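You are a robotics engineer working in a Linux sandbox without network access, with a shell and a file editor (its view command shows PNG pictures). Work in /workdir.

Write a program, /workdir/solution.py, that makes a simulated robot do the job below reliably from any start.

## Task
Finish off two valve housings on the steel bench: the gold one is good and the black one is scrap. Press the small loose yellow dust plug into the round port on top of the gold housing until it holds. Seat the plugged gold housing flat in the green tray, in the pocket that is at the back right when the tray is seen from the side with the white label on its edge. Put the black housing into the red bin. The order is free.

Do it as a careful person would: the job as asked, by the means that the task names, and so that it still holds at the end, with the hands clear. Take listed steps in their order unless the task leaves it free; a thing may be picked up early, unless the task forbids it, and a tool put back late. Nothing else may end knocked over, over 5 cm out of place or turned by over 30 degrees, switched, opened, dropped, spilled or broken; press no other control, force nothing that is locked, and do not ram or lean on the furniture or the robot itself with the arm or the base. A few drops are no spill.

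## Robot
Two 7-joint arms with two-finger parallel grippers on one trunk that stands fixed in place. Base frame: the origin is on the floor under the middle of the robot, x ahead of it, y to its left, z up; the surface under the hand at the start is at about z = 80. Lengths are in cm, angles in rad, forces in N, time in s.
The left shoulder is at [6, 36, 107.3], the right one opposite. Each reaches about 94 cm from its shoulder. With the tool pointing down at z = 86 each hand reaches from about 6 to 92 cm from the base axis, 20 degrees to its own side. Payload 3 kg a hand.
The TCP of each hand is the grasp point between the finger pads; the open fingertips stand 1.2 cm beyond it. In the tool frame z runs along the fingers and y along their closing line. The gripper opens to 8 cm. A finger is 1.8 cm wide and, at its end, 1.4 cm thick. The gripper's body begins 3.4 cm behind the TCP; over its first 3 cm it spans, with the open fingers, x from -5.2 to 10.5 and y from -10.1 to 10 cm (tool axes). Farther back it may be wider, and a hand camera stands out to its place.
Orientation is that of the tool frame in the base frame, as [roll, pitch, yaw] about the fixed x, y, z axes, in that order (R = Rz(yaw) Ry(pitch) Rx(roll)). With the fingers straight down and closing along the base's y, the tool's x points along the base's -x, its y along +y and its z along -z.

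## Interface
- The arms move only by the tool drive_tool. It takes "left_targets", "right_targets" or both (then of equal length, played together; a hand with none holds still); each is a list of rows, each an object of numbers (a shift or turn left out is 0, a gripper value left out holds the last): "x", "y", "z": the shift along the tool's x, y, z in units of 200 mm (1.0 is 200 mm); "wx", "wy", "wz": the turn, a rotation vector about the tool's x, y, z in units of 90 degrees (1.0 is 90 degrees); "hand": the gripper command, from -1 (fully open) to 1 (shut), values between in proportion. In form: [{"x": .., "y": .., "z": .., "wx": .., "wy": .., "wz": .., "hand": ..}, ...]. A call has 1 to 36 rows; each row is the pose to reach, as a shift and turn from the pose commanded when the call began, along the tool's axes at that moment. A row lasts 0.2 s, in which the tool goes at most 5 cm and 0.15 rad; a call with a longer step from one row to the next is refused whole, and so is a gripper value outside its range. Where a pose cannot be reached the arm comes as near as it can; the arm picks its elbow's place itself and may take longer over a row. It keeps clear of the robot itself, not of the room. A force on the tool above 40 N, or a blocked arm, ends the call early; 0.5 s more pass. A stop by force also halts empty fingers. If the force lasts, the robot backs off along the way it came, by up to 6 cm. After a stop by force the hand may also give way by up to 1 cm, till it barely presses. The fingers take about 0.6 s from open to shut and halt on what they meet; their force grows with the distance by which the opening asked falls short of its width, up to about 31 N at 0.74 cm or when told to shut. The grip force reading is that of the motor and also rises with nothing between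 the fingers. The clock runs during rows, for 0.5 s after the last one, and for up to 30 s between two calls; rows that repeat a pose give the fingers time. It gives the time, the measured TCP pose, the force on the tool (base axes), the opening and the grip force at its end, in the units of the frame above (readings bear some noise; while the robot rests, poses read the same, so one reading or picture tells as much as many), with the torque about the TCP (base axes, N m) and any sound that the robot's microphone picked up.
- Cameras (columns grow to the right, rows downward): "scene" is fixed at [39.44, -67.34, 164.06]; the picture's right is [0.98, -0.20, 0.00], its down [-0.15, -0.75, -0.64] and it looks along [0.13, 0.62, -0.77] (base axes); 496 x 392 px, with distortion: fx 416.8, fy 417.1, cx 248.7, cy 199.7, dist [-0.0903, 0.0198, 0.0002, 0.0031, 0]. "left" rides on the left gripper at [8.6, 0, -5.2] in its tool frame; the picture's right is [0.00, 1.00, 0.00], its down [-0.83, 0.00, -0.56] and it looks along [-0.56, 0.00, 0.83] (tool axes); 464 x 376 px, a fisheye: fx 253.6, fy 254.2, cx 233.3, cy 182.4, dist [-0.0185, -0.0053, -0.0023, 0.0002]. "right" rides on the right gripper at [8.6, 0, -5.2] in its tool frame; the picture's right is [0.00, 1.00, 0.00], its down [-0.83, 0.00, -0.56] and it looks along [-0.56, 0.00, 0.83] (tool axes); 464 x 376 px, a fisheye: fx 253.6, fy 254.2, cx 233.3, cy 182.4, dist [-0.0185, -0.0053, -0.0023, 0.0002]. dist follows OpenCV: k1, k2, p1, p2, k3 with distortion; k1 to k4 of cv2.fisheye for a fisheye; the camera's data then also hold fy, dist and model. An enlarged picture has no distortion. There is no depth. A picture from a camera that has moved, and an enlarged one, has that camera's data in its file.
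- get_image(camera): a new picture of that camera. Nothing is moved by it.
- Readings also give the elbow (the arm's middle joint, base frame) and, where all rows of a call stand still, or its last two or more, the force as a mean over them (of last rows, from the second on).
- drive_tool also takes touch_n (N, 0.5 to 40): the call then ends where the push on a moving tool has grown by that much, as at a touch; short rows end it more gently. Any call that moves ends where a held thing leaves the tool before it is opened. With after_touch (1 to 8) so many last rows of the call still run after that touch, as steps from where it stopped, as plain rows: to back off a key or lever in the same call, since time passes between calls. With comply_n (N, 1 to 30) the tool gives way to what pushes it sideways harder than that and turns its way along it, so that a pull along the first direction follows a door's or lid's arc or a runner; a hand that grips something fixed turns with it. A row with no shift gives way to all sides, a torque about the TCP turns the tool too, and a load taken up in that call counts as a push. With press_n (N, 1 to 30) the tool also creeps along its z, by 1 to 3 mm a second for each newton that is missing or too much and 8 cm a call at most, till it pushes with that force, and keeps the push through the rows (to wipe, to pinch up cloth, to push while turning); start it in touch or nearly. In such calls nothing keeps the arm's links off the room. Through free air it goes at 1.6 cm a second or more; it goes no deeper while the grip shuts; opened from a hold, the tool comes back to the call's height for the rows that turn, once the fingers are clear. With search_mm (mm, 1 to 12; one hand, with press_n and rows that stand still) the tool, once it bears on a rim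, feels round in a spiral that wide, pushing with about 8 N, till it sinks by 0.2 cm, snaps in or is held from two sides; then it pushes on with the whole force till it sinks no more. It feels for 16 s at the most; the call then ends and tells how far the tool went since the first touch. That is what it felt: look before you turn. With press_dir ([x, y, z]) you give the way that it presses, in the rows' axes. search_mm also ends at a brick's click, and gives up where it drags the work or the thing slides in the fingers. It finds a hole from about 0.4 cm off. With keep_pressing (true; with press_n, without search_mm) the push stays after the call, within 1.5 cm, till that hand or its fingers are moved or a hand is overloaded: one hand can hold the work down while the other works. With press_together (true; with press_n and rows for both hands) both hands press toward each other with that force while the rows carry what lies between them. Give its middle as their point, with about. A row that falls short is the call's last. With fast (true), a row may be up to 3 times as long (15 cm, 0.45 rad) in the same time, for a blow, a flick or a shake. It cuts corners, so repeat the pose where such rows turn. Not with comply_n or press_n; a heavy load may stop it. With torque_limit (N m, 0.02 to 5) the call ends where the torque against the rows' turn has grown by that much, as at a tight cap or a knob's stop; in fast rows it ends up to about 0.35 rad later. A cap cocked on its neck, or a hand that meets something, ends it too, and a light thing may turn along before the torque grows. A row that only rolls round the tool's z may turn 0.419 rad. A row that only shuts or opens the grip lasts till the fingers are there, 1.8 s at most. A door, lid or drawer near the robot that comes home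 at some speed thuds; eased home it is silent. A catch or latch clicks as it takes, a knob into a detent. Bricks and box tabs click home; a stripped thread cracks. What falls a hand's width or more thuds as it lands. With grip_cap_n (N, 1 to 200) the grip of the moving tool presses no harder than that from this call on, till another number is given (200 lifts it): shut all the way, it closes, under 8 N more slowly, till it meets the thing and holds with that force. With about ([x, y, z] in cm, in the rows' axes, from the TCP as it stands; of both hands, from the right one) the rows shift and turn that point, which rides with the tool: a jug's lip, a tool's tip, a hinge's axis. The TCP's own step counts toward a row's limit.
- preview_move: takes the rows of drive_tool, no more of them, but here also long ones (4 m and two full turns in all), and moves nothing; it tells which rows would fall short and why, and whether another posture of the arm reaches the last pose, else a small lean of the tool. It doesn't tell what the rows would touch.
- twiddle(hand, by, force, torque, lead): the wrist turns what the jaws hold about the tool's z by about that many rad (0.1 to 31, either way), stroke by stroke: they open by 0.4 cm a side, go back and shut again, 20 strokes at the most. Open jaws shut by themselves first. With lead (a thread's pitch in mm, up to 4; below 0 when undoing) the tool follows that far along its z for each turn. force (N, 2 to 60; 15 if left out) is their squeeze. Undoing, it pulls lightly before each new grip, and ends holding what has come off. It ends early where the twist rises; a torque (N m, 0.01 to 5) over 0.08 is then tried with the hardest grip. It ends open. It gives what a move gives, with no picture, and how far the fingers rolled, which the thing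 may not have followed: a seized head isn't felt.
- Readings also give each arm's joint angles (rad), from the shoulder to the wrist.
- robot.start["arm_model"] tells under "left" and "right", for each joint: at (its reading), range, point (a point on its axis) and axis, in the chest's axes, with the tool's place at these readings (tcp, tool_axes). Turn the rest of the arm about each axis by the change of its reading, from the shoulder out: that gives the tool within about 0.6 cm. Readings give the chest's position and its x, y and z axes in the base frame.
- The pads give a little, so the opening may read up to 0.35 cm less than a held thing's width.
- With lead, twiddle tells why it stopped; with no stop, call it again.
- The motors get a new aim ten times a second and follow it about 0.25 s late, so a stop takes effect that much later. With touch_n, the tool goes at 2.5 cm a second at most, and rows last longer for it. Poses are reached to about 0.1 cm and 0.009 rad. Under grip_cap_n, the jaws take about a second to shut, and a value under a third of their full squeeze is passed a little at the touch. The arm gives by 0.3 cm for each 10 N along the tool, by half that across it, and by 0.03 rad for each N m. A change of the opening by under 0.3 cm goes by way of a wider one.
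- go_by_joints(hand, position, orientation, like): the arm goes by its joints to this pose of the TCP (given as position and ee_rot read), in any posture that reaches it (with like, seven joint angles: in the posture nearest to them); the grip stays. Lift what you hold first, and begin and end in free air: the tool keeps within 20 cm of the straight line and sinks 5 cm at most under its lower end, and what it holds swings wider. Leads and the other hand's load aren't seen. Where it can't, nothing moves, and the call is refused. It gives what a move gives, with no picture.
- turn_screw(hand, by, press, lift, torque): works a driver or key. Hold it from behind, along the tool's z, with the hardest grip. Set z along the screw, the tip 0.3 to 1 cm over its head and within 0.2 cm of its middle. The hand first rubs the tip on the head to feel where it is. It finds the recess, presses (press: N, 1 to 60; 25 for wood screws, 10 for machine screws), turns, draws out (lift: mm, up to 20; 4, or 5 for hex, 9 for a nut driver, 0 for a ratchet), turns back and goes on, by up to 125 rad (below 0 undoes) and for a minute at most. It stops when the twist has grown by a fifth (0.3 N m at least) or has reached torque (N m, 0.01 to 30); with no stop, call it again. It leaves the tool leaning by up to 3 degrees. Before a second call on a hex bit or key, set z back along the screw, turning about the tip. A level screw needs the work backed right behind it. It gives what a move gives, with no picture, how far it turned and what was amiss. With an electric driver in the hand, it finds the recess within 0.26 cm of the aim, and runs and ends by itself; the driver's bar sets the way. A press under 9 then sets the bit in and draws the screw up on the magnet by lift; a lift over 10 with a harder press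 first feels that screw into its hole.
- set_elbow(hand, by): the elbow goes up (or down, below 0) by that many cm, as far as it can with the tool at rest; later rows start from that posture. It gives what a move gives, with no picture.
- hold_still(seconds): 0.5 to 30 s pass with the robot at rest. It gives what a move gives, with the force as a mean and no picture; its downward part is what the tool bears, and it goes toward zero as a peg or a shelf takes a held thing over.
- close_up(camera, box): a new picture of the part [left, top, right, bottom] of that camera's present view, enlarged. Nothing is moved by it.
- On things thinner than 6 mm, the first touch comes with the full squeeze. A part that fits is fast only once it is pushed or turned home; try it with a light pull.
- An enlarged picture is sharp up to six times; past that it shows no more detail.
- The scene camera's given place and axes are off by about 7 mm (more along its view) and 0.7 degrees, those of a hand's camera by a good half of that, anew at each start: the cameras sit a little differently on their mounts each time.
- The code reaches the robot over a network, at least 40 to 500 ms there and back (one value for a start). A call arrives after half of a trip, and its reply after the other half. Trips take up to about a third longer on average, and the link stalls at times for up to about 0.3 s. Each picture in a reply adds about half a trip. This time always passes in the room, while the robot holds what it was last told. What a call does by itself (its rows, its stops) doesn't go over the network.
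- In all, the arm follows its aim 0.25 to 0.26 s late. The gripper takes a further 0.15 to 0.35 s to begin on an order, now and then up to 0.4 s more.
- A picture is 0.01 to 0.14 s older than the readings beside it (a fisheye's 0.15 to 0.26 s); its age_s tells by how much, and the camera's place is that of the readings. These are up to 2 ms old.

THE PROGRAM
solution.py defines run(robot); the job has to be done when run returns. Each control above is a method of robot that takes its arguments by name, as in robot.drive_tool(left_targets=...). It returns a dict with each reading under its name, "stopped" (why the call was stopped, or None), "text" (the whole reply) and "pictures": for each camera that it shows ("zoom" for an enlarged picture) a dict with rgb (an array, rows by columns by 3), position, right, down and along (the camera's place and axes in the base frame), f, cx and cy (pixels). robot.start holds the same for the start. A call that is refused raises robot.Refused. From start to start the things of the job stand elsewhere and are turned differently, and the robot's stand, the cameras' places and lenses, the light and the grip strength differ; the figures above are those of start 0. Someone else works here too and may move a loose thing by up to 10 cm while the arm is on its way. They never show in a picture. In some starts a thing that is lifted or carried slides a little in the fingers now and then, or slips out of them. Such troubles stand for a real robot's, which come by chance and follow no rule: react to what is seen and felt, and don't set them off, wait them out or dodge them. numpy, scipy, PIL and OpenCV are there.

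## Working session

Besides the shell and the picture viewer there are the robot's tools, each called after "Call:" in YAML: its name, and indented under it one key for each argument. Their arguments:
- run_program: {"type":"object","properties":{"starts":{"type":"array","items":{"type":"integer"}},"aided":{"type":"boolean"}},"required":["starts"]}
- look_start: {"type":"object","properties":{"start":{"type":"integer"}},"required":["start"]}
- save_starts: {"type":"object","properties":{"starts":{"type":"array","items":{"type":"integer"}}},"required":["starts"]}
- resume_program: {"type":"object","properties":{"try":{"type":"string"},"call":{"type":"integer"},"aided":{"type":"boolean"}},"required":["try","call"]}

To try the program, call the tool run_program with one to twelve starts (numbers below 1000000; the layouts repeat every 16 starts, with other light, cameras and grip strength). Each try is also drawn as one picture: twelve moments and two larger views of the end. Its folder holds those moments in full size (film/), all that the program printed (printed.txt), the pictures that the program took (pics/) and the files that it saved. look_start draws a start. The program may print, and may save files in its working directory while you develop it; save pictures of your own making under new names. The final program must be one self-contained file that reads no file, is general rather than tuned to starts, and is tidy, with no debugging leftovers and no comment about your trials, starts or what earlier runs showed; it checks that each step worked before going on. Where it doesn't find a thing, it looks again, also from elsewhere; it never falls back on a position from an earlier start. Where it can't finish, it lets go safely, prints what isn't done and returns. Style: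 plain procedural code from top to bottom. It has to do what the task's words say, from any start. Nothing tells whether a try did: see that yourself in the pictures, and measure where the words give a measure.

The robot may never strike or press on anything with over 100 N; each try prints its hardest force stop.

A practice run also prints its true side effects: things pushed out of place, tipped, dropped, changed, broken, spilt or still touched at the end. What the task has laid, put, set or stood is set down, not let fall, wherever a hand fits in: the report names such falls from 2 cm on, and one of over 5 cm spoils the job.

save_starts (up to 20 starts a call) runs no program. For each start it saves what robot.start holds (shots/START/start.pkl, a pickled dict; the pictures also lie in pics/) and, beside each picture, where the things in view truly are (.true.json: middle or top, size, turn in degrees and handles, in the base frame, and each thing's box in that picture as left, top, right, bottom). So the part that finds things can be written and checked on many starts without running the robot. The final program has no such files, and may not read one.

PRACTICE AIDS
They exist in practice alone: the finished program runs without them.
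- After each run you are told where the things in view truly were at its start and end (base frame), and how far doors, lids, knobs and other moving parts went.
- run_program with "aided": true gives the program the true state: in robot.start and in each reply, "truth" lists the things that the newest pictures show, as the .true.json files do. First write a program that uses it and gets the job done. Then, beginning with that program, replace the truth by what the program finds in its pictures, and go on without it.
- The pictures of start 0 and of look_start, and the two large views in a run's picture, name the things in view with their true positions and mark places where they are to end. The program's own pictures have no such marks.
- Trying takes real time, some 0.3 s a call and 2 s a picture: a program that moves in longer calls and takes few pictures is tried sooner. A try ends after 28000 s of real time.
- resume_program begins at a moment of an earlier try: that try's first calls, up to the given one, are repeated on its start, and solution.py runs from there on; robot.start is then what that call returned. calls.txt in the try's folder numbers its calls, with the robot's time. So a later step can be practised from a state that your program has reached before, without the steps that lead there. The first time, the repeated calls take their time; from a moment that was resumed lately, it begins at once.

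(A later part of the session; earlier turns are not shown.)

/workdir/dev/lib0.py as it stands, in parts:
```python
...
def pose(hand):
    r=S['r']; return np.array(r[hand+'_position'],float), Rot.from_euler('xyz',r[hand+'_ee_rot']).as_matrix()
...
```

Call:
run_program:
  starts: [37,38,39,40,41,42,43,44]
  aided: true

```text
start 37: the program ran to its end; ended at 568 s after 283 calls; force stops 0; side effects: blank was dropped, not set down; valve housing was let fall 14 cm into its place; picture: runs/025_start37/film.png
truly, at the start (base frame, cm): valve housing middle [61.6, 7.9, 81.1], turned 170.0 degrees; green tray fourth pocket top [84.6, 5.2, 80.8], turned -92.0 degrees; valve housing middle [49.6, 0.8, 81.1], turned 129.0 degrees; reject bin top [56.9, -28.3, 80.4], turned -164.0 degrees; reject bin middle [56.9, -28.3, 86.2], turned -164.0 degrees; code reader middle [82.4, -19.9, 88.3], turned -160.0 degrees; dust plug middle [59.0, 18.0, 81.0], turned -90.0 degrees
truly, at the end (base frame, cm): valve housing middle [84.7, 5.1, 81.9], turned 88.0 degrees; green tray fourth pocket top [84.6, 5.2, 80.8], turned -92.0 degrees; valve housing middle [53.6, -26.9, 81.8], turned 158.0 degrees; reject bin top [56.9, -28.3, 80.4], turned -164.0 degrees; reject bin middle [56.9, -28.3, 86.2], turned -164.0 degrees
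truly, parts that move: tools drawer slides from 0 (shut) to 400 (open) mm: 0 at the start, 0 to 0 on the way, 0 at the end; cell lamp switch turns from 0 (shut) to 90 (open) degrees: 90 at the start, 90 to 90 on the way, 90 at the end; test button slides from 0 (shut) to 4 (open) mm: -0 at the start, -0 to -0 on the way, -0 at the end; start button slides from 0 (shut) to 4 (open) mm: -0 at the start, -0 to -0 on the way, -0 at the end; reset button slides from 0 (shut) to 4 (open) mm: -0 at the start, -0 to -0 on the way, -0 at the end; tester clamp turns from 0 (shut) to 100 (open) degrees: 100 at the start, 100 to 100 on the way, 100 at the end; gauge plunger slides from 0 (shut) to 29 (open) mm: -0 at the start, -0 to -0 on the way, -0 at the end; parts scale tare button slides from 0 (shut) to 2 (open) mm: -0 at the start, -0 to -0 on the way, -0 at the end
68s Could not put the black housing into the bin this time: TEST drop of the black housing
130s Could not press the plug into the gold housing this time: TEST drop of the plug
187s Could not press the plug into the gold housing this time: TEST drop of the plug
425s Could not seat the gold housing in the tray this time: TEST drop of the gold housing
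568s The job is done.

start 38: the program ran to its end; ended at 1525 s after 709 calls; force stops 0; side effects: blank tray is still touched; picture: runs/025_start38/film.png
truly, at the start (base frame, cm): valve housing middle [59.5, 2.4, 81.1], turned 107.0 degrees; green tray fourth pocket top [74.6, 10.2, 80.8], turned -92.0 degrees; valve housing middle [39.8, -2.1, 81.1], turned 43.0 degrees; reject bin top [54.0, -23.3, 80.4], turned 2.0 degrees; reject bin middle [54.0, -23.3, 86.2], turned 2.0 degrees; code reader middle [72.4, -14.9, 88.3], turned -160.0 degrees; dust plug middle [74.8, 20.9, 83.5], turned -92.0 degrees; valve housing middle [67.5, 32.2, 81.9], turned -89.0 degrees; valve housing middle [75.0, 19.6, 81.9], turned -92.0 degrees; part tray middle [71.2, 15.0, 80.8], turned -92.0 degrees; route card middle [69.0, -32.0, 80.1], turned -87.0 degrees; valve housing middle [74.7, 32.4, 81.9], turned -89.0 degrees; dust plug middle [49.0, 23.0, 81.0], turned -90.0 degrees; sponge middle [71.0, -4.0, 81.6]; part tray middle [71.0, 37.0, 80.8], turned -89.0 degrees; valve housing middle [67.3, 41.6, 81.9], turned -89.0 degrees
truly, at the end (base frame, cm): valve housing middle [44.7, -0.6, 81.1], turned 91.0 degrees; green tray fourth pocket top [74.6, 10.2, 80.8], turned -92.0 degrees; valve housing middle [53.1, -25.8, 81.5], turned 2.0 degrees; reject bin top [54.0, -23.3, 80.4], turned 2.0 degrees; dust plug middle [54.1, 19.7, 80.7], turned -46.0 degrees; part tray middle [71.2, 15.0, 80.8], turned -92.0 degrees; valve housing middle [67.6, 32.2, 81.9], turned -88.0 degrees; dust plug middle [74.8, 20.9, 83.5], turned -92.0 degrees; valve housing middle [75.0, 19.6, 81.9], turned -92.0 degrees; valve housing middle [74.8, 32.4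, 81.9], turned -88.0 degrees; part tray middle [71.1, 37.0, 80.8], turned -88.0 degrees; valve housing middle [67.3, 41.6, 81.9], turned -88.0 degrees; sponge middle [71.0, -4.0, 81.6]; cell lamp switch middle [69.5, 53.2, 86.7], turned to 90.0 degrees (shut 0.0, open 90.0); parts scale tare button middle [86.6, 43.2, 81.9], slid to -0.0 (shut 0.0, open 0.2); reject bin middle [54.0, -23.3, 86.2], turned 2.0 degrees
truly, parts that move: cell lamp switch turns from 0 (shut) to 90 (open) degrees: 90 at the start, 90 to 90 on the way, 90 at the end; start button slides from 0 (shut) to 4 (open) mm: -0 at the start, -0 to -0 on the way, -0 at the end; reset button slides from 0 (shut) to 4 (open) mm: -0 at the start, -0 to -0 on the way, -0 at the end; ultrasonic bath timer knob turns from 0 (shut) to 270 (open) degrees: 0 at the start, 0 to 0 on the way, 0 at the end; test button slides from 0 (shut) to 4 (open) mm: -0 at the start, -0 to -0 on the way, -0 at the end; gauge plunger slides from 0 (shut) to 29 (open) mm: -0 at the start, -0 to -0 on the way, -0 at the end; parts scale tare button slides from 0 (shut) to 2 (open) mm: -0 at the start, -0 to -0 on the way, -0 at the end
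72s Could not put the black housing into the bin this time: TEST drop of the black housing
117s Could not put the black housing into the bin this time: the black housing slipped out of the fingers
159s Could not put the black housing into the bin this time: the black housing slipped out of the fingers
287s Could not press the plug into the gold housing this time: TEST drop of the plug
355s Could not press the plug into the gold housing this time: TEST drop of the plug
421s Could not press the plug into the gold housing this time: TEST drop of the gold housing
814s Could not press the plug into the gold housing this time: the plug slipped out of the fingers
1095s Could not press the plug into the gold housing this time: the hand met something on its way down to the plug
1142s Could not press the plug into the gold housing this time: the hand met something on its way down to the plug
1191s Could not press the plug into the gold housing this time: the hand met something on its way down to the plug
1239s Could not press the plug into the gold housing this time: the hand met something on its way down to the plug
1286s Could not press the plug into the gold housing this time: the hand met something on its way down to the plug
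1334s Could not press the plug into the gold housing this time: the hand met something on its way down to the plug
1381s Could not press the plug into the gold housing this time: the hand met something on its way down to the plug
1429s Could not press the plug into the gold housing this time: the hand met something on its way down to the plug
1476s Could not press the plug into the gold housing this time: the hand met something on its way down to the plug
1525s Could not press the plug into the gold housing this time: the hand met something on its way down to the plug

start 39: the program ran to its end; ended at 313 s after 206 calls; force stops 0; side effects: blank on the floor; picture: runs/025_start39/film.png
truly, at the start (base frame, cm): valve housing middle [46.6, 4.4, 81.1], turned -28.0 degrees; green tray fourth pocket top [79.6, 10.2, 80.8], turned -92.0 degrees; valve housing middle [58.4, -1.5, 81.1], turned 53.0 degrees; reject bin top [51.4, -35.9, 80.4], turned 113.0 degrees; code reader middle [77.4, -14.9, 88.3], turned -160.0 degrees; reject bin middle [51.4, -35.9, 86.2], turned 113.0 degrees; dust plug middle [79.8, 20.9, 83.5], turned -92.0 degrees; dust plug middle [54.0, 23.0, 81.0], turned -90.0 degrees; valve housing middle [72.5, 32.2, 81.9], turned -89.0 degrees; route card middle [74.0, -32.0, 80.1], turned -87.0 degrees
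truly, at the end (base frame, cm): valve housing middle [46.6, 4.4, 81.1], turned -28.0 degrees; green tray fourth pocket top [79.6, 10.2, 80.8], turned -92.0 degrees; valve housing middle [9.2, 45.5, 1.4], turned -14.0 degrees; reject bin top [51.4, -35.9, 80.4], turned 113.0 degrees; route card middle [74.0, -32.0, 80.1], turned -87.0 degrees; code reader middle [77.4, -14.9, 88.3], turned -160.0 degrees; reject bin middle [51.4, -35.9, 86.2], turned 113.0 degrees; rubber stamp middle [85.0, -29.0, 83.9], turned -86.0 degrees; ink pad middle [78.0, -47.0, 80.8], turned -93.0 degrees; sponge middle [76.0, -4.0, 81.6]; ultrasonic bath timer knob middle [95.6, -35.0, 83.2], turned to 0.0 degrees (shut 0.0, open 270.0); tools drawer middle [58.3, -34.9, 64.7], slid to 0.0 (shut 0.0, open 40.0); ultrasonic bath power button middle [96.2, -40.4, 82.6], slid to -0.0 (shut 0.0, open 0.2); masking tape middle [76.0, -60.5, 81.2], turned -90.0 degrees; bath lid middle [104.2, -32.0, 95.6], turned -90.0 degrees; ultrasonic bath middle [104.2, -32.0, 87.0], turned -90.0 degrees
truly, parts that move: cell lamp switch turns from 0 (shut) to 90 (open) degrees: 90 at the start, 90 to 90 on the way, 90 at the end; start button slides from 0 (shut) to 4 (open) mm: -0 at the start, -0 to -0 on the way, -0 at the end; gauge plunger slides from 0 (shut) to 29 (open) mm: -0 at the start, -0 to -0 on the way, -0 at the end; test button slides from 0 (shut) to 4 (open) mm: -0 at the start, -0 to -0 on the way, -0 at the end; tools drawer slides from 0 (shut) to 400 (open) mm: 0 at the start, 0 to 0 on the way, 0 at the end; spares drawer slides from 0 (shut) to 400 (open) mm: 0 at the start, 0 to 0 on the way, 0 at the end; ultrasonic bath timer knob turns from 0 (shut) to 270 (open) degrees: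 0 at the start, 0 to 0 on the way, 0 at the end; ultrasonic bath power button slides from 0 (shut) to 2 (open) mm: -0 at the start, -0 to -0 on the way, -0 at the end
57s Could not put the black housing into the bin this time: TEST drop of the black housing
173s Could not put the black housing into the bin this time: the black housing is nowhere to be seen
solution.py:773: UserWarning: Gimbal lock detected. Setting third angle to zero since it is not possible to uniquely determine all angles.
  pose, score = best_fit(name, guesses_at(name, middle, view), [view])
312s Could not put the black housing into the bin this time: the black housing is nowhere to be seen

start 40: the program ran to its end; ended at 655 s after 331 calls; force stops 0; side effects: blank was dropped, not set down; valve housing was let fall 14 cm into its place; picture: runs/025_start40/film.png
truly, at the start (base frame, cm): valve housing middle [43.6, 5.7, 81.1], turned -178.0 degrees; green tray fourth pocket top [74.6, 5.2, 80.8], turned -92.0 degrees; valve housing middle [56.5, -9.0, 81.1], turned 2.0 degrees; reject bin top [54.6, -40.8, 80.4], turned 1.0 degrees; code reader middle [72.4, -19.9, 88.3], turned -160.0 degrees; dust plug middle [49.0, 18.0, 81.0], turned -90.0 degrees; valve housing middle [67.5, 27.2, 81.9], turned -89.0 degrees; dust plug middle [74.8, 15.9, 83.5], turned -92.0 degrees; reject bin middle [54.6, -40.8, 86.2], turned 1.0 degrees; valve housing middle [75.0, 14.6, 81.9], turned -92.0 degrees; part tray middle [71.2, 10.0, 80.8], turned -92.0 degrees; valve housing middle [74.7, 27.4, 81.9], turned -89.0 degrees; valve housing middle [67.3, 36.6, 81.9], turned -89.0 degrees; part tray middle [71.0, 32.0, 80.8], turned -89.0 degrees; cell lamp switch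 middle [69.5, 48.2, 86.7], turned to 90.0 degrees (shut 0.0, open 90.0); sponge middle [71.0, -9.0, 81.6]
truly, at the end (base frame, cm): valve housing middle [74.6, 5.1, 81.9], turned -91.0 degrees; green tray fourth pocket top [74.6, 5.2, 80.8], turned -92.0 degrees; valve housing middle [53.2, -42.6, 81.5], turned 136.0 degrees; reject bin top [54.6, -40.8, 80.4], turned 1.0 degrees; reject bin middle [54.6, -40.8, 86.2], turned 1.0 degrees; cell lamp switch middle [69.5, 48.2, 86.7], turned to 90.0 degrees (shut 0.0, open 90.0); start button middle [69.5, 53.2, 86.2], slid to -0.0 (shut 0.0, open 0.4); valve housing middle [67.3, 36.6, 81.9], turned -89.0 degrees; reset button middle [69.5, 57.8, 86.2], slid to -0.0 (shut 0.0, open 0.4); valve housing middle [67.5, 27.2, 81.9], turned -89.0 degrees; route card middle [69.0, -37.0, 80.1], turned -87.0 degrees; part tray middle [71.0, 32.0, 80.8], turned -89.0 degrees; ink pad middle [73.0, -52.0, 80.8], turned -93.0 degrees; shuttle switch middle [69.5, 63.2, 86.7], turned to 0.0 degrees (shut 0.0, open 90.0); code reader middle [72.4, -19.9, 88.3], turned -160.0 degrees
truly, parts that move: cell lamp switch turns from 0 (shut) to 90 (open) degrees: 90 at the start, 90 to 90 on the way, 90 at the end; start button slides from 0 (shut) to 4 (open) mm: -0 at the start, -0 to -0 on the way, -0 at the end; reset button slides from 0 (shut) to 4 (open) mm: -0 at the start, -0 to -0 on the way, -0 at the end; gauge plunger slides from 0 (shut) to 29 (open) mm: -0 at the start, -0 to -0 on the way, -0 at the end; test button slides from 0 (shut) to 4 (open) mm: -0 at the start, -0 to -0 on the way, -0 at the end; tools drawer slides from 0 (shut) to 400 (open) mm: 0 at the start, 0 to 0 on the way, 0 at the end; ultrasonic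 bath timer knob turns from 0 (shut) to 270 (open) degrees: 0 at the start, 0 to 0 on the way, 0 at the end; shuttle switch turns from 0 (shut) to 90 (open) degrees: 0 at the start, 0 to 0 on the way, 0 at the end
63s Could not put the black housing into the bin this time: TEST drop of the black housing
123s Could not press the plug into the gold housing this time: TEST drop of the plug
178s Could not press the plug into the gold housing this time: TEST drop of the gold housing
228s Could not press the plug into the gold housing this time: TEST drop of the plug
285s Could not press the plug into the gold housing this time: the fingers closed to 0.0 cm, not on the plug
372s Could not press the plug into the gold housing this time: the left hand did not get to its goal (it is not where it was sent)
467s Could not press the plug into the gold housing this time: the left hand did not get to its goal (stopped in row 3 (left hand): the arm was blocked (forearm on something outside); the commanded pose is now the measured one)
655s The job is done.

start 41: the program ran to its end; ended at 442 s after 243 calls; force stops 0; side effects: none; picture: runs/025_start41/film.png
truly, at the start (base frame, cm): valve housing middle [52.4, -3.0, 81.1], turned 72.0 degrees; green tray fourth pocket top [79.6, 0.2, 80.8], turned -92.0 degrees; valve housing middle [60.8, -12.8, 81.1], turned 93.0 degrees; reject bin top [51.4, -31.9, 80.4], turned -63.0 degrees; reject bin middle [51.4, -31.9, 86.2], turned -63.0 degrees; dust plug middle [54.0, 13.0, 81.0], turned -90.0 degrees; code reader middle [77.4, -24.9, 88.3], turned -160.0 degrees; valve housing middle [72.5, 22.2, 81.9], turned -88.0 degrees; dust plug middle [79.8, 10.9, 83.5], turned -92.0 degrees
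truly, at the end (base frame, cm): valve housing middle [79.5, 0.2, 81.9], turned 88.0 degrees; green tray fourth pocket top [79.6, 0.2, 80.8], turned -92.0 degrees; valve housing middle [50.3, -34.9, 81.5], turned -147.0 degrees; reject bin top [51.4, -31.9, 80.4], turned -63.0 degrees; reject bin middle [51.4, -31.9, 86.2], turned -63.0 degrees; cell lamp switch middle [74.5, 43.2, 86.7], turned to 90.0 degrees (shut 0.0, open 90.0); start button middle [74.5, 48.2, 86.2], slid to -0.0 (shut 0.0, open 0.4); reset button middle [74.5, 52.8, 86.2], slid to -0.0 (shut 0.0, open 0.4); valve housing middle [72.3, 31.6, 81.9], turned -88.0 degrees; shuttle switch middle [74.5, 58.2, 86.7], turned to 0.0 degrees (shut 0.0, open 90.0)
truly, parts that move: cell lamp switch turns from 0 (shut) to 90 (open) degrees: 90 at the start, 90 to 90 on the way, 90 at the end; start button slides from 0 (shut) to 4 (open) mm: -0 at the start, -0 to -0 on the way, -0 at the end; reset button slides from 0 (shut) to 4 (open) mm: -0 at the start, -0 to -0 on the way, -0 at the end; shuttle switch turns from 0 (shut) to 90 (open) degrees: 0 at the start, 0 to 0 on the way, 0 at the end; gauge plunger slides from 0 (shut) to 29 (open) mm: -0 at the start, -0 to -0 on the way, -0 at the end; test button slides from 0 (shut) to 4 (open) mm: -0 at the start, -0 to -0 on the way, -0 at the end; tools drawer slides from 0 (shut) to 400 (open) mm: 0 at the start, 0 to 0 on the way, 0 at the end; parts scale tare button slides from 0 (shut) to 2 (open) mm: -0 at the start, -0 to -0 on the way, -0 at the end
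60s Could not put the black housing into the bin this time: TEST drop of the black housing
174s Could not press the plug into the gold housing this time: TEST drop of the plug
235s Could not press the plug into the gold housing this time: TEST drop of the plug
359s Could not seat the gold housing in the tray this time: TEST drop of the gold housing
442s The job is done.

start 42: the program ran to its end; ended at 440 s after 221 calls; force stops 0; side effects: none; picture: runs/025_start42/film.png
truly, at the start (base frame, cm): valve housing middle [43.8, 12.8, 81.1], turned 84.0 degrees; green tray fourth pocket top [79.6, 10.2, 80.8], turned -92.0 degrees; valve housing middle [45.6, 1.4, 81.1], turned 155.0 degrees; reject bin top [54.4, -20.5, 80.4], turned 75.0 degrees; reject bin middle [54.4, -20.5, 86.2], turned 75.0 degrees; code reader middle [77.4, -14.9, 88.3], turned -160.0 degrees; route card middle [74.0, -32.0, 80.1], turned -87.0 degrees; rubber stamp middle [85.0, -29.0, 83.9], turned -86.0 degrees; sponge middle [76.0, -4.0, 81.6]; dust plug middle [54.0, 23.0, 81.0], turned -90.0 degrees; ink pad middle [78.0, -47.0, 80.8], turned -93.0 degrees
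truly, at the end (base frame, cm): valve housing middle [79.7, 10.2, 81.9], turned 90.0 degrees; green tray fourth pocket top [79.6, 10.2, 80.8], turned -92.0 degrees; valve housing middle [55.9, -24.2, 81.5], turned 162.0 degrees; reject bin middle [54.3, -20.7, 86.2], turned 76.0 degrees; cell lamp switch middle [74.5, 53.2, 86.7], turned to 90.0 degrees (shut 0.0, open 90.0); valve housing middle [72.3, 41.6, 81.9], turned -89.0 degrees; valve housing middle [72.5, 32.2, 81.9], turned -89.0 degrees
truly, parts that move: cell lamp switch turns from 0 (shut) to 90 (open) degrees: 90 at the start, 90 to 90 on the way, 90 at the end; tools drawer slides from 0 (shut) to 400 (open) mm: 0 at the start, 0 to 0 on the way, 0 at the end; ultrasonic bath timer knob turns from 0 (shut) to 270 (open) degrees: 0 at the start, 0 to 0 on the way, 0 at the end; start button slides from 0 (shut) to 4 (open) mm: -0 at the start, -0 to -0 on the way, -0 at the end; reset button slides from 0 (shut) to 4 (open) mm: -0 at the start, -0 to -0 on the way, -0 at the end; gauge plunger slides from 0 (shut) to 29 (open) mm: -0 at the start, -0 to -0 on the way, -0 at the end; test button slides from 0 (shut) to 4 (open) mm: -0 at the start, -0 to -0 on the way, -0 at the end; tester clamp turns from 0 (shut) to 100 (open) degrees: 100 at the start, 100 to 100 on the way, 100 at the end
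70s Could not put the black housing into the bin this time: TEST drop of the black housing
209s Could not press the plug into the gold housing this time: TEST drop of the plug
352s Could not seat the gold housing in the tray this time: TEST drop of the gold housing
440s The job is done.

start 43: the program ran to its end; ended at 837 s after 463 calls; force stops 0; side effects: none; picture: runs/025_start43/film.png
truly, at the start (base frame, cm): valve housing middle [58.8, 11.6, 81.1], turned -164.0 degrees; green tray fourth pocket top [79.6, 10.2, 80.8], turned -92.0 degrees; valve housing middle [61.2, 0.9, 81.1], turned -70.0 degrees; reject bin top [52.7, -33.2, 80.4], turned 100.0 degrees; code reader middle [77.4, -14.9, 88.3], turned -160.0 degrees; reject bin middle [52.7, -33.2, 86.2], turned 100.0 degrees; route card middle [74.0, -32.0, 80.1], turned -87.0 degrees; rubber stamp middle [85.0, -29.0, 83.9], turned -86.0 degrees; dust plug middle [54.0, 23.0, 81.0], turned -90.0 degrees; sponge middle [76.0, -4.0, 81.6]; ink pad middle [78.0, -47.0, 80.8], turned -93.0 degrees
truly, at the end (base frame, cm): valve housing middle [79.6, 10.2, 81.9], turned 88.0 degrees; green tray fourth pocket top [79.6, 10.2, 80.8], turned -92.0 degrees; valve housing middle [55.4, -37.1, 81.5], turned 12.0 degrees; reject bin top [52.7, -33.2, 80.4], turned 100.0 degrees; reject bin middle [52.7, -33.2, 86.2], turned 100.0 degrees; cell lamp switch middle [74.5, 53.2, 86.7], turned to 90.0 degrees (shut 0.0, open 90.0); valve housing middle [72.3, 41.6, 81.9], turned -89.0 degrees; valve housing middle [72.5, 32.2, 81.9], turned -89.0 degrees
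truly, parts that move: cell lamp switch turns from 0 (shut) to 90 (open) degrees: 90 at the start, 90 to 90 on the way, 90 at the end; gauge plunger slides from 0 (shut) to 29 (open) mm: -0 at the start, -0 to -0 on the way, -0 at the end; test button slides from 0 (shut) to 4 (open) mm: -0 at the start, -0 to -0 on the way, -0 at the end; tools drawer slides from 0 (shut) to 400 (open) mm: 0 at the start, 0 to 0 on the way, 0 at the end; ultrasonic bath timer knob turns from 0 (shut) to 270 (open) degrees: 0 at the start, 0 to 0 on the way, 0 at the end; ultrasonic bath power button slides from 0 (shut) to 2 (open) mm: -0 at the start, -0 to -0 on the way, -0 at the end; start button slides from 0 (shut) to 4 (open) mm: -0 at the start, -0 to -0 on the way, -0 at the end; reset button slides from 0 (shut) to 4 (open) mm: -0 at the start, -0 to -0 on the way, -0 at the end
55s Could not put the black housing into the bin this time: TEST drop of the black housing
81s Could not put the black housing into the bin this time: the black housing is no longer where it was seen
110s Could not put the black housing into the bin this time: the black housing slipped out of the fingers
218s Could not press the plug into the gold housing this time: TEST drop of the plug
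274s Could not press the plug into the gold housing this time: TEST drop of the plug
320s Could not press the plug into the gold housing this time: the plug slipped out of the fingers
372s Could not press the plug into the gold housing this time: the hand met something on its way down to the plug
423s Could not press the plug into the gold housing this time: the hand met something on its way down to the plug
460s Could not press the plug into the gold housing this time: the hand met something on its way down to the plug
503s Could not press the plug into the gold housing this time: the hand met something on its way down to the plug
747s Could not seat the gold housing in the tray this time: TEST drop of the gold housing
837s The job is done.

start 44: the program ran to its end; ended at 750 s after 393 calls; force stops 0; side effects: none; picture: runs/025_start44/film.png
truly, at the start (base frame, cm): valve housing middle [51.9, 6.3, 81.1], turned 108.0 degrees; green tray fourth pocket top [79.6, 5.2, 80.8], turned -92.0 degrees; valve housing middle [58.2, 1.7, 81.1], turned -67.0 degrees; reject bin top [59.4, -45.8, 80.4], turned 9.0 degrees; dust plug middle [54.0, 18.0, 81.0], turned -90.0 degrees; valve housing middle [72.5, 27.2, 81.9], turned -89.0 degrees; valve housing middle [72.3, 36.6, 81.9], turned -89.0 degrees; dust plug middle [79.8, 15.9, 83.5], turned -92.0 degrees; part tray middle [76.0, 32.0, 80.8], turned -89.0 degrees; valve housing middle [79.7, 27.4, 81.9], turned -89.0 degrees; cell lamp switch middle [74.5, 48.2, 86.7], turned to 90.0 degrees (shut 0.0, open 90.0); valve housing middle [80.0, 14.6, 81.9], turned -92.0 degrees; part tray middle [76.2, 10.0, 80.8], turned -92.0 degrees; code reader middle [77.4, -19.9, 88.3], turned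 -160.0 degrees; start button middle [74.5, 53.2, 86.2], slid to -0.0 (shut 0.0, open 0.4); reject bin middle [59.4, -45.8, 86.2], turned 9.0 degrees
truly, at the end (base frame, cm): valve housing middle [79.7, 5.0, 81.9], turned 89.0 degrees; green tray fourth pocket top [79.6, 5.2, 80.8], turned -92.0 degrees; valve housing middle [55.6, -49.1, 81.8], turned -93.0 degrees; reject bin top [59.2, -45.8, 80.4], turned 9.0 degrees; reject bin middle [59.2, -45.8, 86.2], turned 9.0 degrees; cell lamp switch middle [74.5, 48.2, 86.7], turned to 90.0 degrees (shut 0.0, open 90.0); valve housing middle [72.3, 36.6, 81.9], turned -89.0 degrees; start button middle [74.5, 53.2, 86.2], slid to -0.0 (shut 0.0, open 0.4)
truly, parts that move: cell lamp switch turns from 0 (shut) to 90 (open) degrees: 90 at the start, 90 to 90 on the way, 90 at the end; start button slides from 0 (shut) to 4 (open) mm: -0 at the start, -0 to -0 on the way, -0 at the end; reset button slides from 0 (shut) to 4 (open) mm: -0 at the start, -0 to -0 on the way, -0 at the end; test button slides from 0 (shut) to 4 (open) mm: -0 at the start, -0 to -0 on the way, -0 at the end; gauge plunger slides from 0 (shut) to 29 (open) mm: -0 at the start, -0 to -0 on the way, -0 at the end; tools drawer slides from 0 (shut) to 400 (open) mm: 0 at the start, 0 to 0 on the way, 0 at the end; ultrasonic bath timer knob turns from 0 (shut) to 270 (open) degrees: 0 at the start, 0 to 0 on the way, 0 at the end; spray bottle trigger turns from 0 (shut) to 20 (open) degrees: -0 at the start, -0 to -0 on the way, -0 at the end
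60s Could not put the black housing into the bin this time: TEST drop of the black housing
106s Could not put the black housing into the bin this time: the black housing slipped out of the fingers
170s Could not press the plug into the gold housing this time: TEST drop of the plug
229s Could not press the plug into the gold housing this time: TEST drop of the gold housing
275s Could not press the plug into the gold housing this time: TEST drop of the plug
329s Could not press the plug into the gold housing this time: the plug slipped out of the fingers
610s Could not press the plug into the gold housing this time: the plug slipped out of the fingers
750s The job is done.
```

```bash
cd /workdir; cat > dev/lg.sh <<'E'
#!/bin/bash
# lg.sh run from to [width]: log lines between two times, without the minor moves
awk -v a=$2 -v b=$3 '$1>=a && $1<=b' /workdir/runs/$1/log.txt | grep -v "^ *[0-9]*   [lr] \(settle\|set_opening\) .*e[0-9]*$" | sed 's/ j \[[^]]*\]//; s/; the commanded pose.*//; s/stopped in row/row/; s/ (left hand)//; s/ (right hand)//; s/the force on the tool changed by as much as was asked/TOUCH/; s/ F \[[-01 ]*\]//' | cut -c1-${4:-170}
E
chmod +x dev/lg.sh; dev/lg.sh 025_start38 330 1100 | grep -v " travel \| rise \| squeeze \| grasp "
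```

```text
  335 #51 confirm plug [45.96 15.1 80.72][-164 86 180] S1.00 err[0.2 -0.1 0] T(-72.0,93)  
  339   l feel 10 [47.2 15.4 81.9 -164.3 -32.1 -0.3] w 3.59 e1
  339 #52 confirm plug [45.94 15.1 80.74][-164 86 -180] S1.00 err[0.1 -0.1 0] T(-72.0,93)  
  348 #53 measure_load plug [46.18 15.05 83.47][10 88 -5] S1.00 err[0.4 -0.1 0] T(-76.0,90)  inhand [-0.32 0.09 1.25][0 -57 -179]
  354 DROP plug [56.9 5.2 86.2]
  355 PRINT Could not press the plug into the gold housing this time: TEST drop of the plug
  369   l go_to_lookout 0 [55 10.2 114 0.3 15.2 0.3] w 8.02 e1
  369 #54 spot gold [59.66 2.32 81.09][-73 0 0] S1.00 err[0.2 -0.1 0] T(107.0,0)  
  374 #55 measure gold [59.64 2.32 81.09][-73 0 0] S1.00 err[0.1 -0.1 0] T(107.0,0)  
  385 LOOK loose -> loose
  392   l go_to_lookout 0 [55 10 114 -0.4 14.7 0] w 8.02 e1
  392 #56 spot plug [54.98 5.72 80.78][-155 86 -180] S1.00 err[0.2 -0.1 0.1] T(-63.0,93)  
  396 #57 measure plug [54.99 5.72 80.74][-156 86 -180] S0.99 err[0.2 -0.1 0] T(-63.0,93)  
  404 #58 confirm gold [59.62 2.3 81.09][107 0 0] S1.00 err[0.1 -0.1 0] T(107.0,0)  
  408   l feel 10 [59.7 2.4 82.6 -72.9 0.3 -0.2] w 5.15 e4
  408 #59 confirm gold [59.66 2.3 81.11][107 0 0] S1.00 err[0.2 -0.1 0] T(107.0,0)  
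  419 DROP gold housing [54.1 1.1 85]
  421 PRINT Could not press the plug into the gold housing this time: TEST drop of the gold housing
  429 #60 spot gold [54.94 1.28 81.09][98 0 0] S1.00 err[0.1 -0.1 0] T(98.0,0)  
  434 #61 measure gold [54.93 1.28 81.08][99 0 0] S1.00 err[0.1 -0.1 0] T(98.0,0)  
  439 #62 spot plug [55 5.77 80.78][-155 86 -180] S0.94 err[0.2 0 0.1] T(-63.0,93)  
  443 #63 measure plug [54.98 5.76 80.83][-156 86 -180] S0.98 err[0.2 0 0.1] T(-63.0,93)  
  449 #64 confirm gold [54.9 1.29 81.07][98 0 0] S1.00 err[0.1 -0.1 0] T(98.0,0)  
  454   l feel 10 [54.9 1.3 82.6 -81.6 -0.5 0] w 5.15 e4
  454 #65 confirm gold [54.91 1.25 81.13][98 0 0] S1.00 err[0.1 -0.2 0] T(98.0,0)  
  467   l feel 20 [44.8 -0.7 82.4 -88.8 -0.7 0] w 2.78 e4 !! row 14: TOUCH
  476 #66 spot gold [65.32 -3.28 81.09][84 0 0] S0.36 err[20.6 -2.7 0] T(91.0,0)  
  480 #67 spot gold [44.91 -0.64 81.09][91 0 0] S1.00 err[0.2 0 0] T(91.0,0)  
  484 #68 measure gold [44.88 -0.64 81.1][92 0 0] S1.00 err[0.2 0 0] T(91.0,0)  
  489 #69 spot plug [54.99 5.73 80.78][-156 86 -180] S1.00 err[0.2 -0.1 0.1] T(-63.0,93)  
  493 #70 measure plug [54.99 5.73 80.77][-156 86 -180] S0.99 err[0.2 -0.1 0.1] T(-63.0,93)  
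  507 #71 confirm plug [54.96 5.73 80.71][-155 86 180] S1.00 err[0.2 -0.1 0] T(-63.0,93)  
  512   l feel 10 [55.4 6 81.9 -155 -24.8 0] w 3.57 e8
  512 #72 confirm plug [54.94 5.71 80.72][-155 86 180] S1.00 err[0.1 -0.1 0] T(-63.0,93)  
  527   l feel 20 [52.1 11.8 81.6 -151.9 48.9 -0.2] w 1.41 e1 !! row 16: TOUCH
  541   l go_to_lookout 0 [54.8 10 114.1 0.2 14.8 -0.2] w 7.99 e1
  541 #73 spot gold [65.39 -3.23 81.09][84 0 0] S0.35 err[20.7 -2.6 0] T(91.0,0)  
  545 #74 spot gold [44.94 -0.64 81.09][91 0 0] S1.00 err[0.2 0 0] T(91.0,0)  
  550 #75 measure gold [44.9 -0.65 81.12][92 0 0] S1.00 err[0.2 0 0] T(91.0,0)  
  555 #76 spot plug [54.67 12.69 80.78][-159 86 -180] S1.00 err[0.2 -0.1 0.1] T(-67.0,93)  
  559 #77 measure plug [54.68 12.69 80.77][-159 86 -180] S0.97 err[0.2 -0.1 0.1] T(-67.0,93)  
  577 #78 confirm plug [54.65 12.68 80.72][-159 86 180] S1.00 err[0.1 -0.1 0] T(-67.0,93)  
  581   l feel 10 [55.1 12.8 82 -158.9 -25 -0.2] w 3.52 e5
  581 #79 confirm plug [54.6 12.68 80.74][-159 86 180] S1.00 err[0.1 -0.1 0] T(-67.0,93)  
  600   l feel 20 [52.1 11.7 81.6 -152.6 48.5 0] w 1.43 e3 !! row 17: TOUCH
  614   l go_to_lookout 0 [54.9 9.9 114.1 0.1 14.8 -0.3] w 7.97 e1
  614 #80 spot gold [65.38 -3.22 81.09][84 0 0] S0.35 err[20.7 -2.6 0] T(91.0,0)  
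  617 #81 spot gold [44.9 -0.64 81.09][91 0 0] S1.00 err[0.2 0 0] T(91.0,0)  
  622 #82 measure gold [44.88 -0.65 81.11][92 0 0] S1.00 err[0.2 0 0] T(91.0,0)  
  626 #83 spot plug [53.99 13.16 80.78][-139 86 180] S1.00 err[0.2 0 0.1] T(-20.0,93)  
  631 #84 measure plug [53.95 13.14 80.76][-140 86 -180] S1.00 err[0.1 -0.1 0.1] T(-20.0,93)  
  650 #85 confirm plug [53.95 13.12 80.7][-139 86 180] S1.00 err[0.1 -0.1 0] T(-20.0,93)  
  654   l feel 10 [54.4 13.4 82 -139.2 -24.9 -0.1] w 3.58 e4
  654 #86 confirm plug [53.9 13.11 80.74][-139 86 180] S1.00 err[0.1 -0.1 0] T(-20.0,93)  
  671   l feel 20 [51.9 13.3 81.5 -150.8 48.9 0.2] w 1.4 e4 !! row 17: TOUCH
  685   l go_to_lookout 0 [54.9 10 114 -0.1 14.7 0.1] w 7.98 e1
  685 #87 spot gold [67.92 -3.82 81.09][84 0 0] S0.45 err[23.2 -3.2 0] T(91.0,0)  
  688 #88 spot gold [44.9 -0.65 81.09][91 0 0] S1.00 err[0.2 -0.1 0] T(91.0,0)  
  693 #89 measure gold [44.88 -0.66 81.12][92 0 0] S1.00 err[0.2 -0.1 0] T(91.0,0)  
  698 #90 spot plug [54.79 13.51 80.78][-178 86 180] S1.00 err[0.2 -0.1 0.1] T(-82.0,93)  
  702 #91 measure plug [54.79 13.51 80.77][-179 86 180] S1.00 err[0.2 -0.1 0.1] T(-82.0,93)  
  723 #92 confirm plug [54.76 13.5 80.71][-178 86 180] S1.00 err[0.2 -0.1 0] T(-82.0,93)  
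  728   l feel 10 [55.2 13.5 81.9 -178.4 -24.9 0.1] w 3.56 e5
  728 #93 confirm plug [54.72 13.5 80.72][-178 86 180] S0.99 err[0.1 -0.1 0] T(-82.0,93)  
  745   l feel 20 [52 13.4 81.9 -150 49 -0.3] w 1.43 e4 !! row 14: TOUCH
  760   l go_to_lookout 0 [55.1 10.1 114 -0.4 15 0.1] w 8.0 e1
  762 #94 spot gold [44.9 -0.62 81.09][91 0 0] S1.00 err[0.2 0 0] T(91.0,0)  
  767 #95 measure gold [44.88 -0.63 81.13][92 0 0] S1.00 err[0.2 0 0] T(91.0,0)  
  772 #96 spot plug [54.42 14.59 80.78][-150 86 180] S1.00 err[0.1 -0.1 0.1] T(-55.0,93)  
  776 #97 measure plug [54.42 14.59 80.81][-151 86 -180] S0.99 err[0.1 -0.1 0.1] T(-55.0,93)  
  796 #98 confirm plug [54.4 14.58 80.71][-150 86 180] S1.00 err[0.1 -0.1 0] T(-55.0,93)  
  801   l feel 10 [54.8 14.6 82 -150.1 -25.1 -0.3] w 3.6 e4
  801 #99 confirm plug [54.37 14.56 80.74][-150 86 180] S1.00 err[0.1 -0.1 0] T(-55.0,93)  
  814 PRINT Could not press the plug into the gold housing this time: the plug slipped out of the fingers
  828   l go_to_lookout 0 [54.9 9.9 114.1 0 14.8 -0.1] w 8.02 e1
  828 #100 spot gold [67.91 -3.84 81.09][84 0 0] S0.45 err[23.2 -3.2 0] T(91.0,0)  
  832 #101 spot gold [44.92 -0.66 81.09][91 0 0] S1.00 err[0.2 -0.1 0] T(91.0,0)  
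  836 #102 measure gold [44.91 -0.67 81.1][92 0 0] S1.00 err[0.2 -0.1 0] T(91.0,0)  
  848 LOOK loose -> loose
  853   l go_to_lookout 0 [54.9 10.2 113.8 -0.2 15 0] w 8.02 e0
  853 #103 spot plug [53.79 15.38 80.78][-149 86 180] S1.00 err[0.1 0 0.1] T(-58.0,93)  
  857 #104 measure plug [53.79 15.37 80.82][-150 86 -180] S0.99 err[0.1 0 0.1] T(-58.0,93)  
  881 #105 confirm plug [53.77 15.36 80.74][-149 86 180] S1.00 err[0.1 0 0] T(-58.0,93)  
  886   l feel 10 [54.2 15.6 82 -149.1 -25.1 0] w 3.61 e3
  886 #106 confirm plug [53.76 15.33 80.72][-149 86 180] S1.00 err[0.1 -0.1 0] T(-58.0,93)  
  902   l feel 20 [52 14.9 81.7 -149.3 49.1 0.3] w 1.44 e5 !! row 16: TOUCH
  917   l go_to_lookout 0 [55 9.9 114 0.3 14.8 -0.2] w 7.99 e1
  920 #107 spot gold [44.89 -0.63 81.09][91 0 0] S1.00 err[0.2 0 0] T(91.0,0)  
  924 #108 measure gold [44.88 -0.63 81.12][92 0 0] S1.00 err[0.2 0 0] T(91.0,0)  
  929 #109 spot plug [54.42 16.25 80.78][-148 86 -180] S1.00 err[0.1 0 0.1] T(-59.0,93)  
  933 #110 measure plug [54.41 16.25 80.77][-149 86 -180] S1.00 err[0.1 -0.1 0.1] T(-59.0,93)  
  954 #111 confirm plug [54.38 16.23 80.73][-148 86 180] S1.00 err[0.1 -0.1 0] T(-59.0,93)  
  958   l feel 10 [54.8 16.4 82 -148.2 -25 0] w 3.59 F [0 -2 0] e4
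  958 #112 confirm plug [54.34 16.2 80.74][-148 86 180] S1.00 err[0 -0.1 0] T(-59.0,93)  
  975   l feel 20 [52 16.4 81.6 -147.4 48.5 -0.1] w 1.45 e4 !! row 16: TOUCH
  990   l go_to_lookout 0 [54.9 9.9 113.9 0.4 14.6 -0.3] w 7.94 e0
  992 #113 spot gold [44.89 -0.65 81.09][91 0 0] S1.00 err[0.2 0 0] T(91.0,0)  
  997 #114 measure gold [44.88 -0.65 81.1][92 0 0] S1.00 err[0.2 0 0] T(91.0,0)  
 1001 #115 spot plug [54.17 17.91 80.78][-142 86 -180] S1.00 err[0.2 -0.1 0.1] T(-53.0,93)  
 1006 #116 measure plug [54.17 17.92 80.77][-142 86 -180] S1.00 err[0.2 -0.1 0.1] T(-53.0,93)  
 1023 #117 confirm plug [54.13 17.92 80.72][-142 86 180] S0.99 err[0.1 -0.1 0] T(-53.0,93)  
 1027   l feel 10 [54.4 18.1 81.9 -141.9 -18.1 -0.2] w 3.68 e3
 1027 #118 confirm plug [54.12 17.87 80.74][-142 86 180] S1.00 err[0.1 -0.1 0] T(-53.0,93)  
 1044   l feel 20 [52.1 18.1 81.5 -145.7 48.6 -0.1] w 1.46 e5 !! row 16: TOUCH
 1059   l go_to_lookout 0 [54.8 10.1 113.9 -0.2 15.1 0] w 7.99 e1
 1059 #119 spot gold [67.59 -3.66 81.43][84 0 90] S0.47 err[22.9 -3.1 0.3] T(91.0,0)  
 1062 #120 spot gold [44.91 -0.65 81.09][91 0 0] S1.00 err[0.2 -0.1 0] T(91.0,0)  
 1067 #121 measure gold [44.88 -0.65 81.09][92 0 0] S1.00 err[0.2 -0.1 0] T(91.0,0)  
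 1072 #122 spot plug [54.24 19.61 80.78][-135 86 -180] S1.00 err[0.1 -0.1 0.1] T(-46.0,93)  
 1076 #123 measure plug [54.28 19.65 80.78][-136 86 -180] S1.00 err[0.2 -0.1 0.1] T(-46.0,93)  
 1090   l feel 9 [55.1 20.4 86.2 -136 -32.3 0.1] w 3.53 e1
 1090 #124 confirm plug [54.26 19.64 80.73][-135 86 -180] S1.00 err[0.2 -0.1 0] T(-46.0,93)  
 1095   l feel 10 [55.1 20.4 82.2 -135.2 -32.1 0] w 3.53 e2 !! row 9: TOUCH
 1095 PRINT Could not press the plug into the gold housing this time: the hand met something on its way down to the plug
```

```bash
cd /workdir; dev/lg.sh 025_start43 310 700 | grep -v " travel \| rise \| squeeze \| grasp \|spot gold\|go_to_look\|spot plug"; echo; dev/lg.sh 025_start40 225 290 | grep -v "spot gold\|go_to_look\|spot plug\|travel"
```

```text
  310 #51 confirm plug [66.03 -2.13 80.72][-4 86 180] S0.96 err[-0.1 -0.1 0] T(-99.0,93)  
  314   l feel 10 [64.9 -2.1 81.9 -3.8 -32 0] w 3.51 e6
  314 #52 confirm plug [66.03 -2.09 80.72][-5 86 180] S0.41 err[-0.1 -0.1 0] T(-99.0,93)  
  320 PRINT Could not press the plug into the gold housing this time: the plug slipped out of the fingers
  330 #54 measure gold [58.69 11.49 81.06][16 0 0] S1.00 err[-0.1 -0.1 0] T(-164.0,0)  
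  335 LOOK loose -> loose
  352 #59 measure plug [70.44 -3.05 80.72][-102 86 -180] S0.78 err[-0.2 -0.2 0] T(170.0,93)  
  369   l feel 14 [70.6 -2.7 86.1 -102 -18 0.2] w 3.58 e8
  369 #60 confirm plug [70.46 -3.07 80.71][-101 86 -180] S0.94 err[-0.1 -0.2 0] T(170.0,93)  
  372   l feel 10 [70.6 -2.8 84.1 -101.5 -18 0] w 3.58 F [0 1 2] e8 !! row 5: TOUCH
  372 PRINT Could not press the plug into the gold housing this time: the hand met something on its way down to the plug
  384 #62 measure gold [58.73 11.48 81.05][16 0 0] S1.00 err[-0.1 -0.1 0] T(-164.0,0)  
  401 #67 measure plug [70.44 -3.02 80.76][-102 86 -180] S1.00 err[-0.1 -0.1 0.1] T(170.0,93)  
  420   l feel 14 [70.6 -2.7 86.2 -102.1 -18 0] w 3.62 e10
  420 #68 confirm plug [70.45 -3.03 80.7][-102 86 -180] S1.00 err[-0.1 -0.1 0] T(170.0,93)  
  423   l feel 10 [70.6 -2.6 83.9 -101.6 -18 -0.2] w 3.61 F [0 0 3] e10 !! row 5: TOUCH
  423 PRINT Could not press the plug into the gold housing this time: the hand met something on its way down to the plug
  435 #70 measure gold [58.71 11.48 81.06][16 0 0] S1.00 err[-0.1 -0.1 0] T(-164.0,0)  
  442 #72 measure plug [70.48 -3.08 80.68][-102 86 -180] S1.00 err[0 -0.2 0] T(170.0,93)  
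  457   l feel 14 [70.5 -2.6 85.9 -102.3 -18 0.5] w 3.51 e11
  457 #73 confirm plug [70.42 -3.08 80.69][-102 86 180] S1.00 err[-0.1 -0.2 0] T(170.0,93)  
  460   l feel 10 [70.4 -2.6 83.7 -101.5 -18 0.3] w 3.5 F [-2 0 3] e11 !! row 6: TOUCH
  460 PRINT Could not press the plug into the gold housing this time: the hand met something on its way down to the plug
  474 #75 measure gold [58.73 11.45 81.02][16 0 0] S1.00 err[-0.1 -0.1 -0.1] T(-164.0,0)  
  480 #77 measure plug [70.47 -3.07 80.72][-102 86 -180] S1.00 err[0 -0.2 0] T(170.0,93)  
  499   l feel 14 [70.6 -2.3 86.3 77.6 38.9 0.2] w 3.58 e3
  499 #78 confirm plug [70.47 -3.04 80.72][-102 86 -180] S1.00 err[0 -0.1 0] T(170.0,93)  
  503   l feel 10 [70.6 -2.3 83.1 78.1 39.3 0.2] w 3.55 F [-1 0 2] e4 !! row 8: TOUCH
  503 PRINT Could not press the plug into the gold housing this time: the hand met something on its way down to the plug
  514 #80 measure gold [58.7 11.47 81.05][16 0 0] S1.00 err[-0.1 -0.1 0] T(-164.0,0)  
  521 #82 measure plug [70.43 -3.04 80.74][-102 86 -180] S1.00 err[-0.1 -0.1 0] T(170.0,93)  
  538   l feel 14 [70.5 -2.6 86 -101.6 -17.8 0.4] w 3.65 e9
  538 #83 confirm plug [70.43 -3.06 80.7][-102 86 -180] S1.00 err[-0.1 -0.2 0] T(170.0,93)  
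  542   l feel 10 [70.4 -2.7 81.8 -101.6 -17.8 0.3] w 3.65 e9
  542 #84 confirm plug [70.44 -3.09 80.7][-102 86 -180] S1.00 err[-0.1 -0.2 0] T(170.0,93)  
  562   l feel 20 [58.5 -8.9 81.5 -165.1 49 0.6] w 1.45 e5 !! row 16: TOUCH
  577 #86 measure gold [58.7 11.46 81.03][16 0 0] S1.00 err[-0.1 -0.1 -0.1] T(-164.0,0)  
  584 #88 measure plug [60.73 -8.99 80.73][-179 86 -180] S1.00 err[-0.1 -0.1 0] T(92.0,93)  
  604   l feel 10 [61.1 -9 86.1 -179.2 -17.8 0.2] w 3.58 F [-2 0 0] e9
  604 #89 confirm plug [60.72 -8.94 80.71][-178 86 180] S0.99 err[-0.1 0 0] T(92.0,93)  
  608   l feel 10 [61 -8.9 81.8 -178.7 -17.8 0.2] w 3.58 e8
  608 #90 confirm plug [60.68 -8.93 80.75][-179 86 -180] S1.00 err[-0.1 0 0] T(92.0,93)  
  623   l feel 20 [58.5 -8.9 81.6 -165.4 48.9 0.3] w 1.45 e3 !! row 15: TOUCH
  638 #92 measure gold [58.7 11.48 81.05][16 0 0] S1.00 err[-0.1 -0.1 0] T(-164.0,0)  
  645 #94 measure plug [60.65 -8.06 80.72][-161 86 -180] S1.00 err[0 -0.1 0] T(112.0,93)  
  661   l feel 21 [61.8 -7.6 86.1 -160.3 -31.6 0.3] w 3.52 e6
  661 #95 confirm plug [60.63 -8.02 80.7][-160 86 -180] S1.00 err[-0.1 0 0] T(112.0,93)  
  665   l feel 10 [61.8 -7.5 81.9 -159.4 -31.6 0.4] w 3.52 e6
  665 #96 confirm plug [60.62 -8.03 80.73][-160 86 180] S0.96 err[-0.1 0 0] T(112.0,93)  
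  674 #97 measure_load plug [60.51 -8.13 83.42][-161 84 179] S1.00 err[-0.1 0 0.1] T(103.0,83)  inhand [-0.77 0.02 1.31][1 -65 -180]
  688 #98 confirm gold [58.69 11.49 81.08][-164 0 0] S0.81 err[-0.1 -0.1 0] T(-164.0,0)  
  690   l press_plug 3 [60.1 12.9 85.7 78.3 64.6 -1.5] w 1.31 e1

  227 DROP plug [49 3.8 86.4]
  228 PRINT Could not press the plug into the gold housing this time: TEST drop of the plug
  239 #40 measure gold [51.04 -4.97 81.12][14 0 0] S1.00 err[-0.2 0.1 0] T(-166.0,0)  
  245 LOOK loose -> loose
  255 #42 measure plug [42.42 7.67 80.83][-23 86 -180] S0.87 err[-0.2 0.2 0.1] T(151.0,93)  
  273 #43 confirm plug [42.43 7.66 80.81][-24 86 -180] S0.92 err[-0.2 0.2 0.1] T(151.0,93)  
  275   l grasp 3 [41.1 8.1 85.2 -203.5 45.8 -0.7] w 3.57 e2
  278   l feel 10 [41.1 8.3 82.1 -203.5 45.8 -0.7] w 3.57 e3
  278 #44 confirm plug [42.41 7.66 80.78][-24 86 -180] S0.92 err[-0.2 0.2 0.1] T(151.0,93)  
  285   l squeeze 4 [41.1 8.3 81.7 -203.5 45.8 -0.7] w 0.0 e3
  285 PRINT Could not press the plug into the gold housing this time: the fingers closed to 0.0 cm, not on the plug
  288   l rise 4 [39.4 9.6 86.7 -203.5 45.8 -0.7] w 1.6 e1
```

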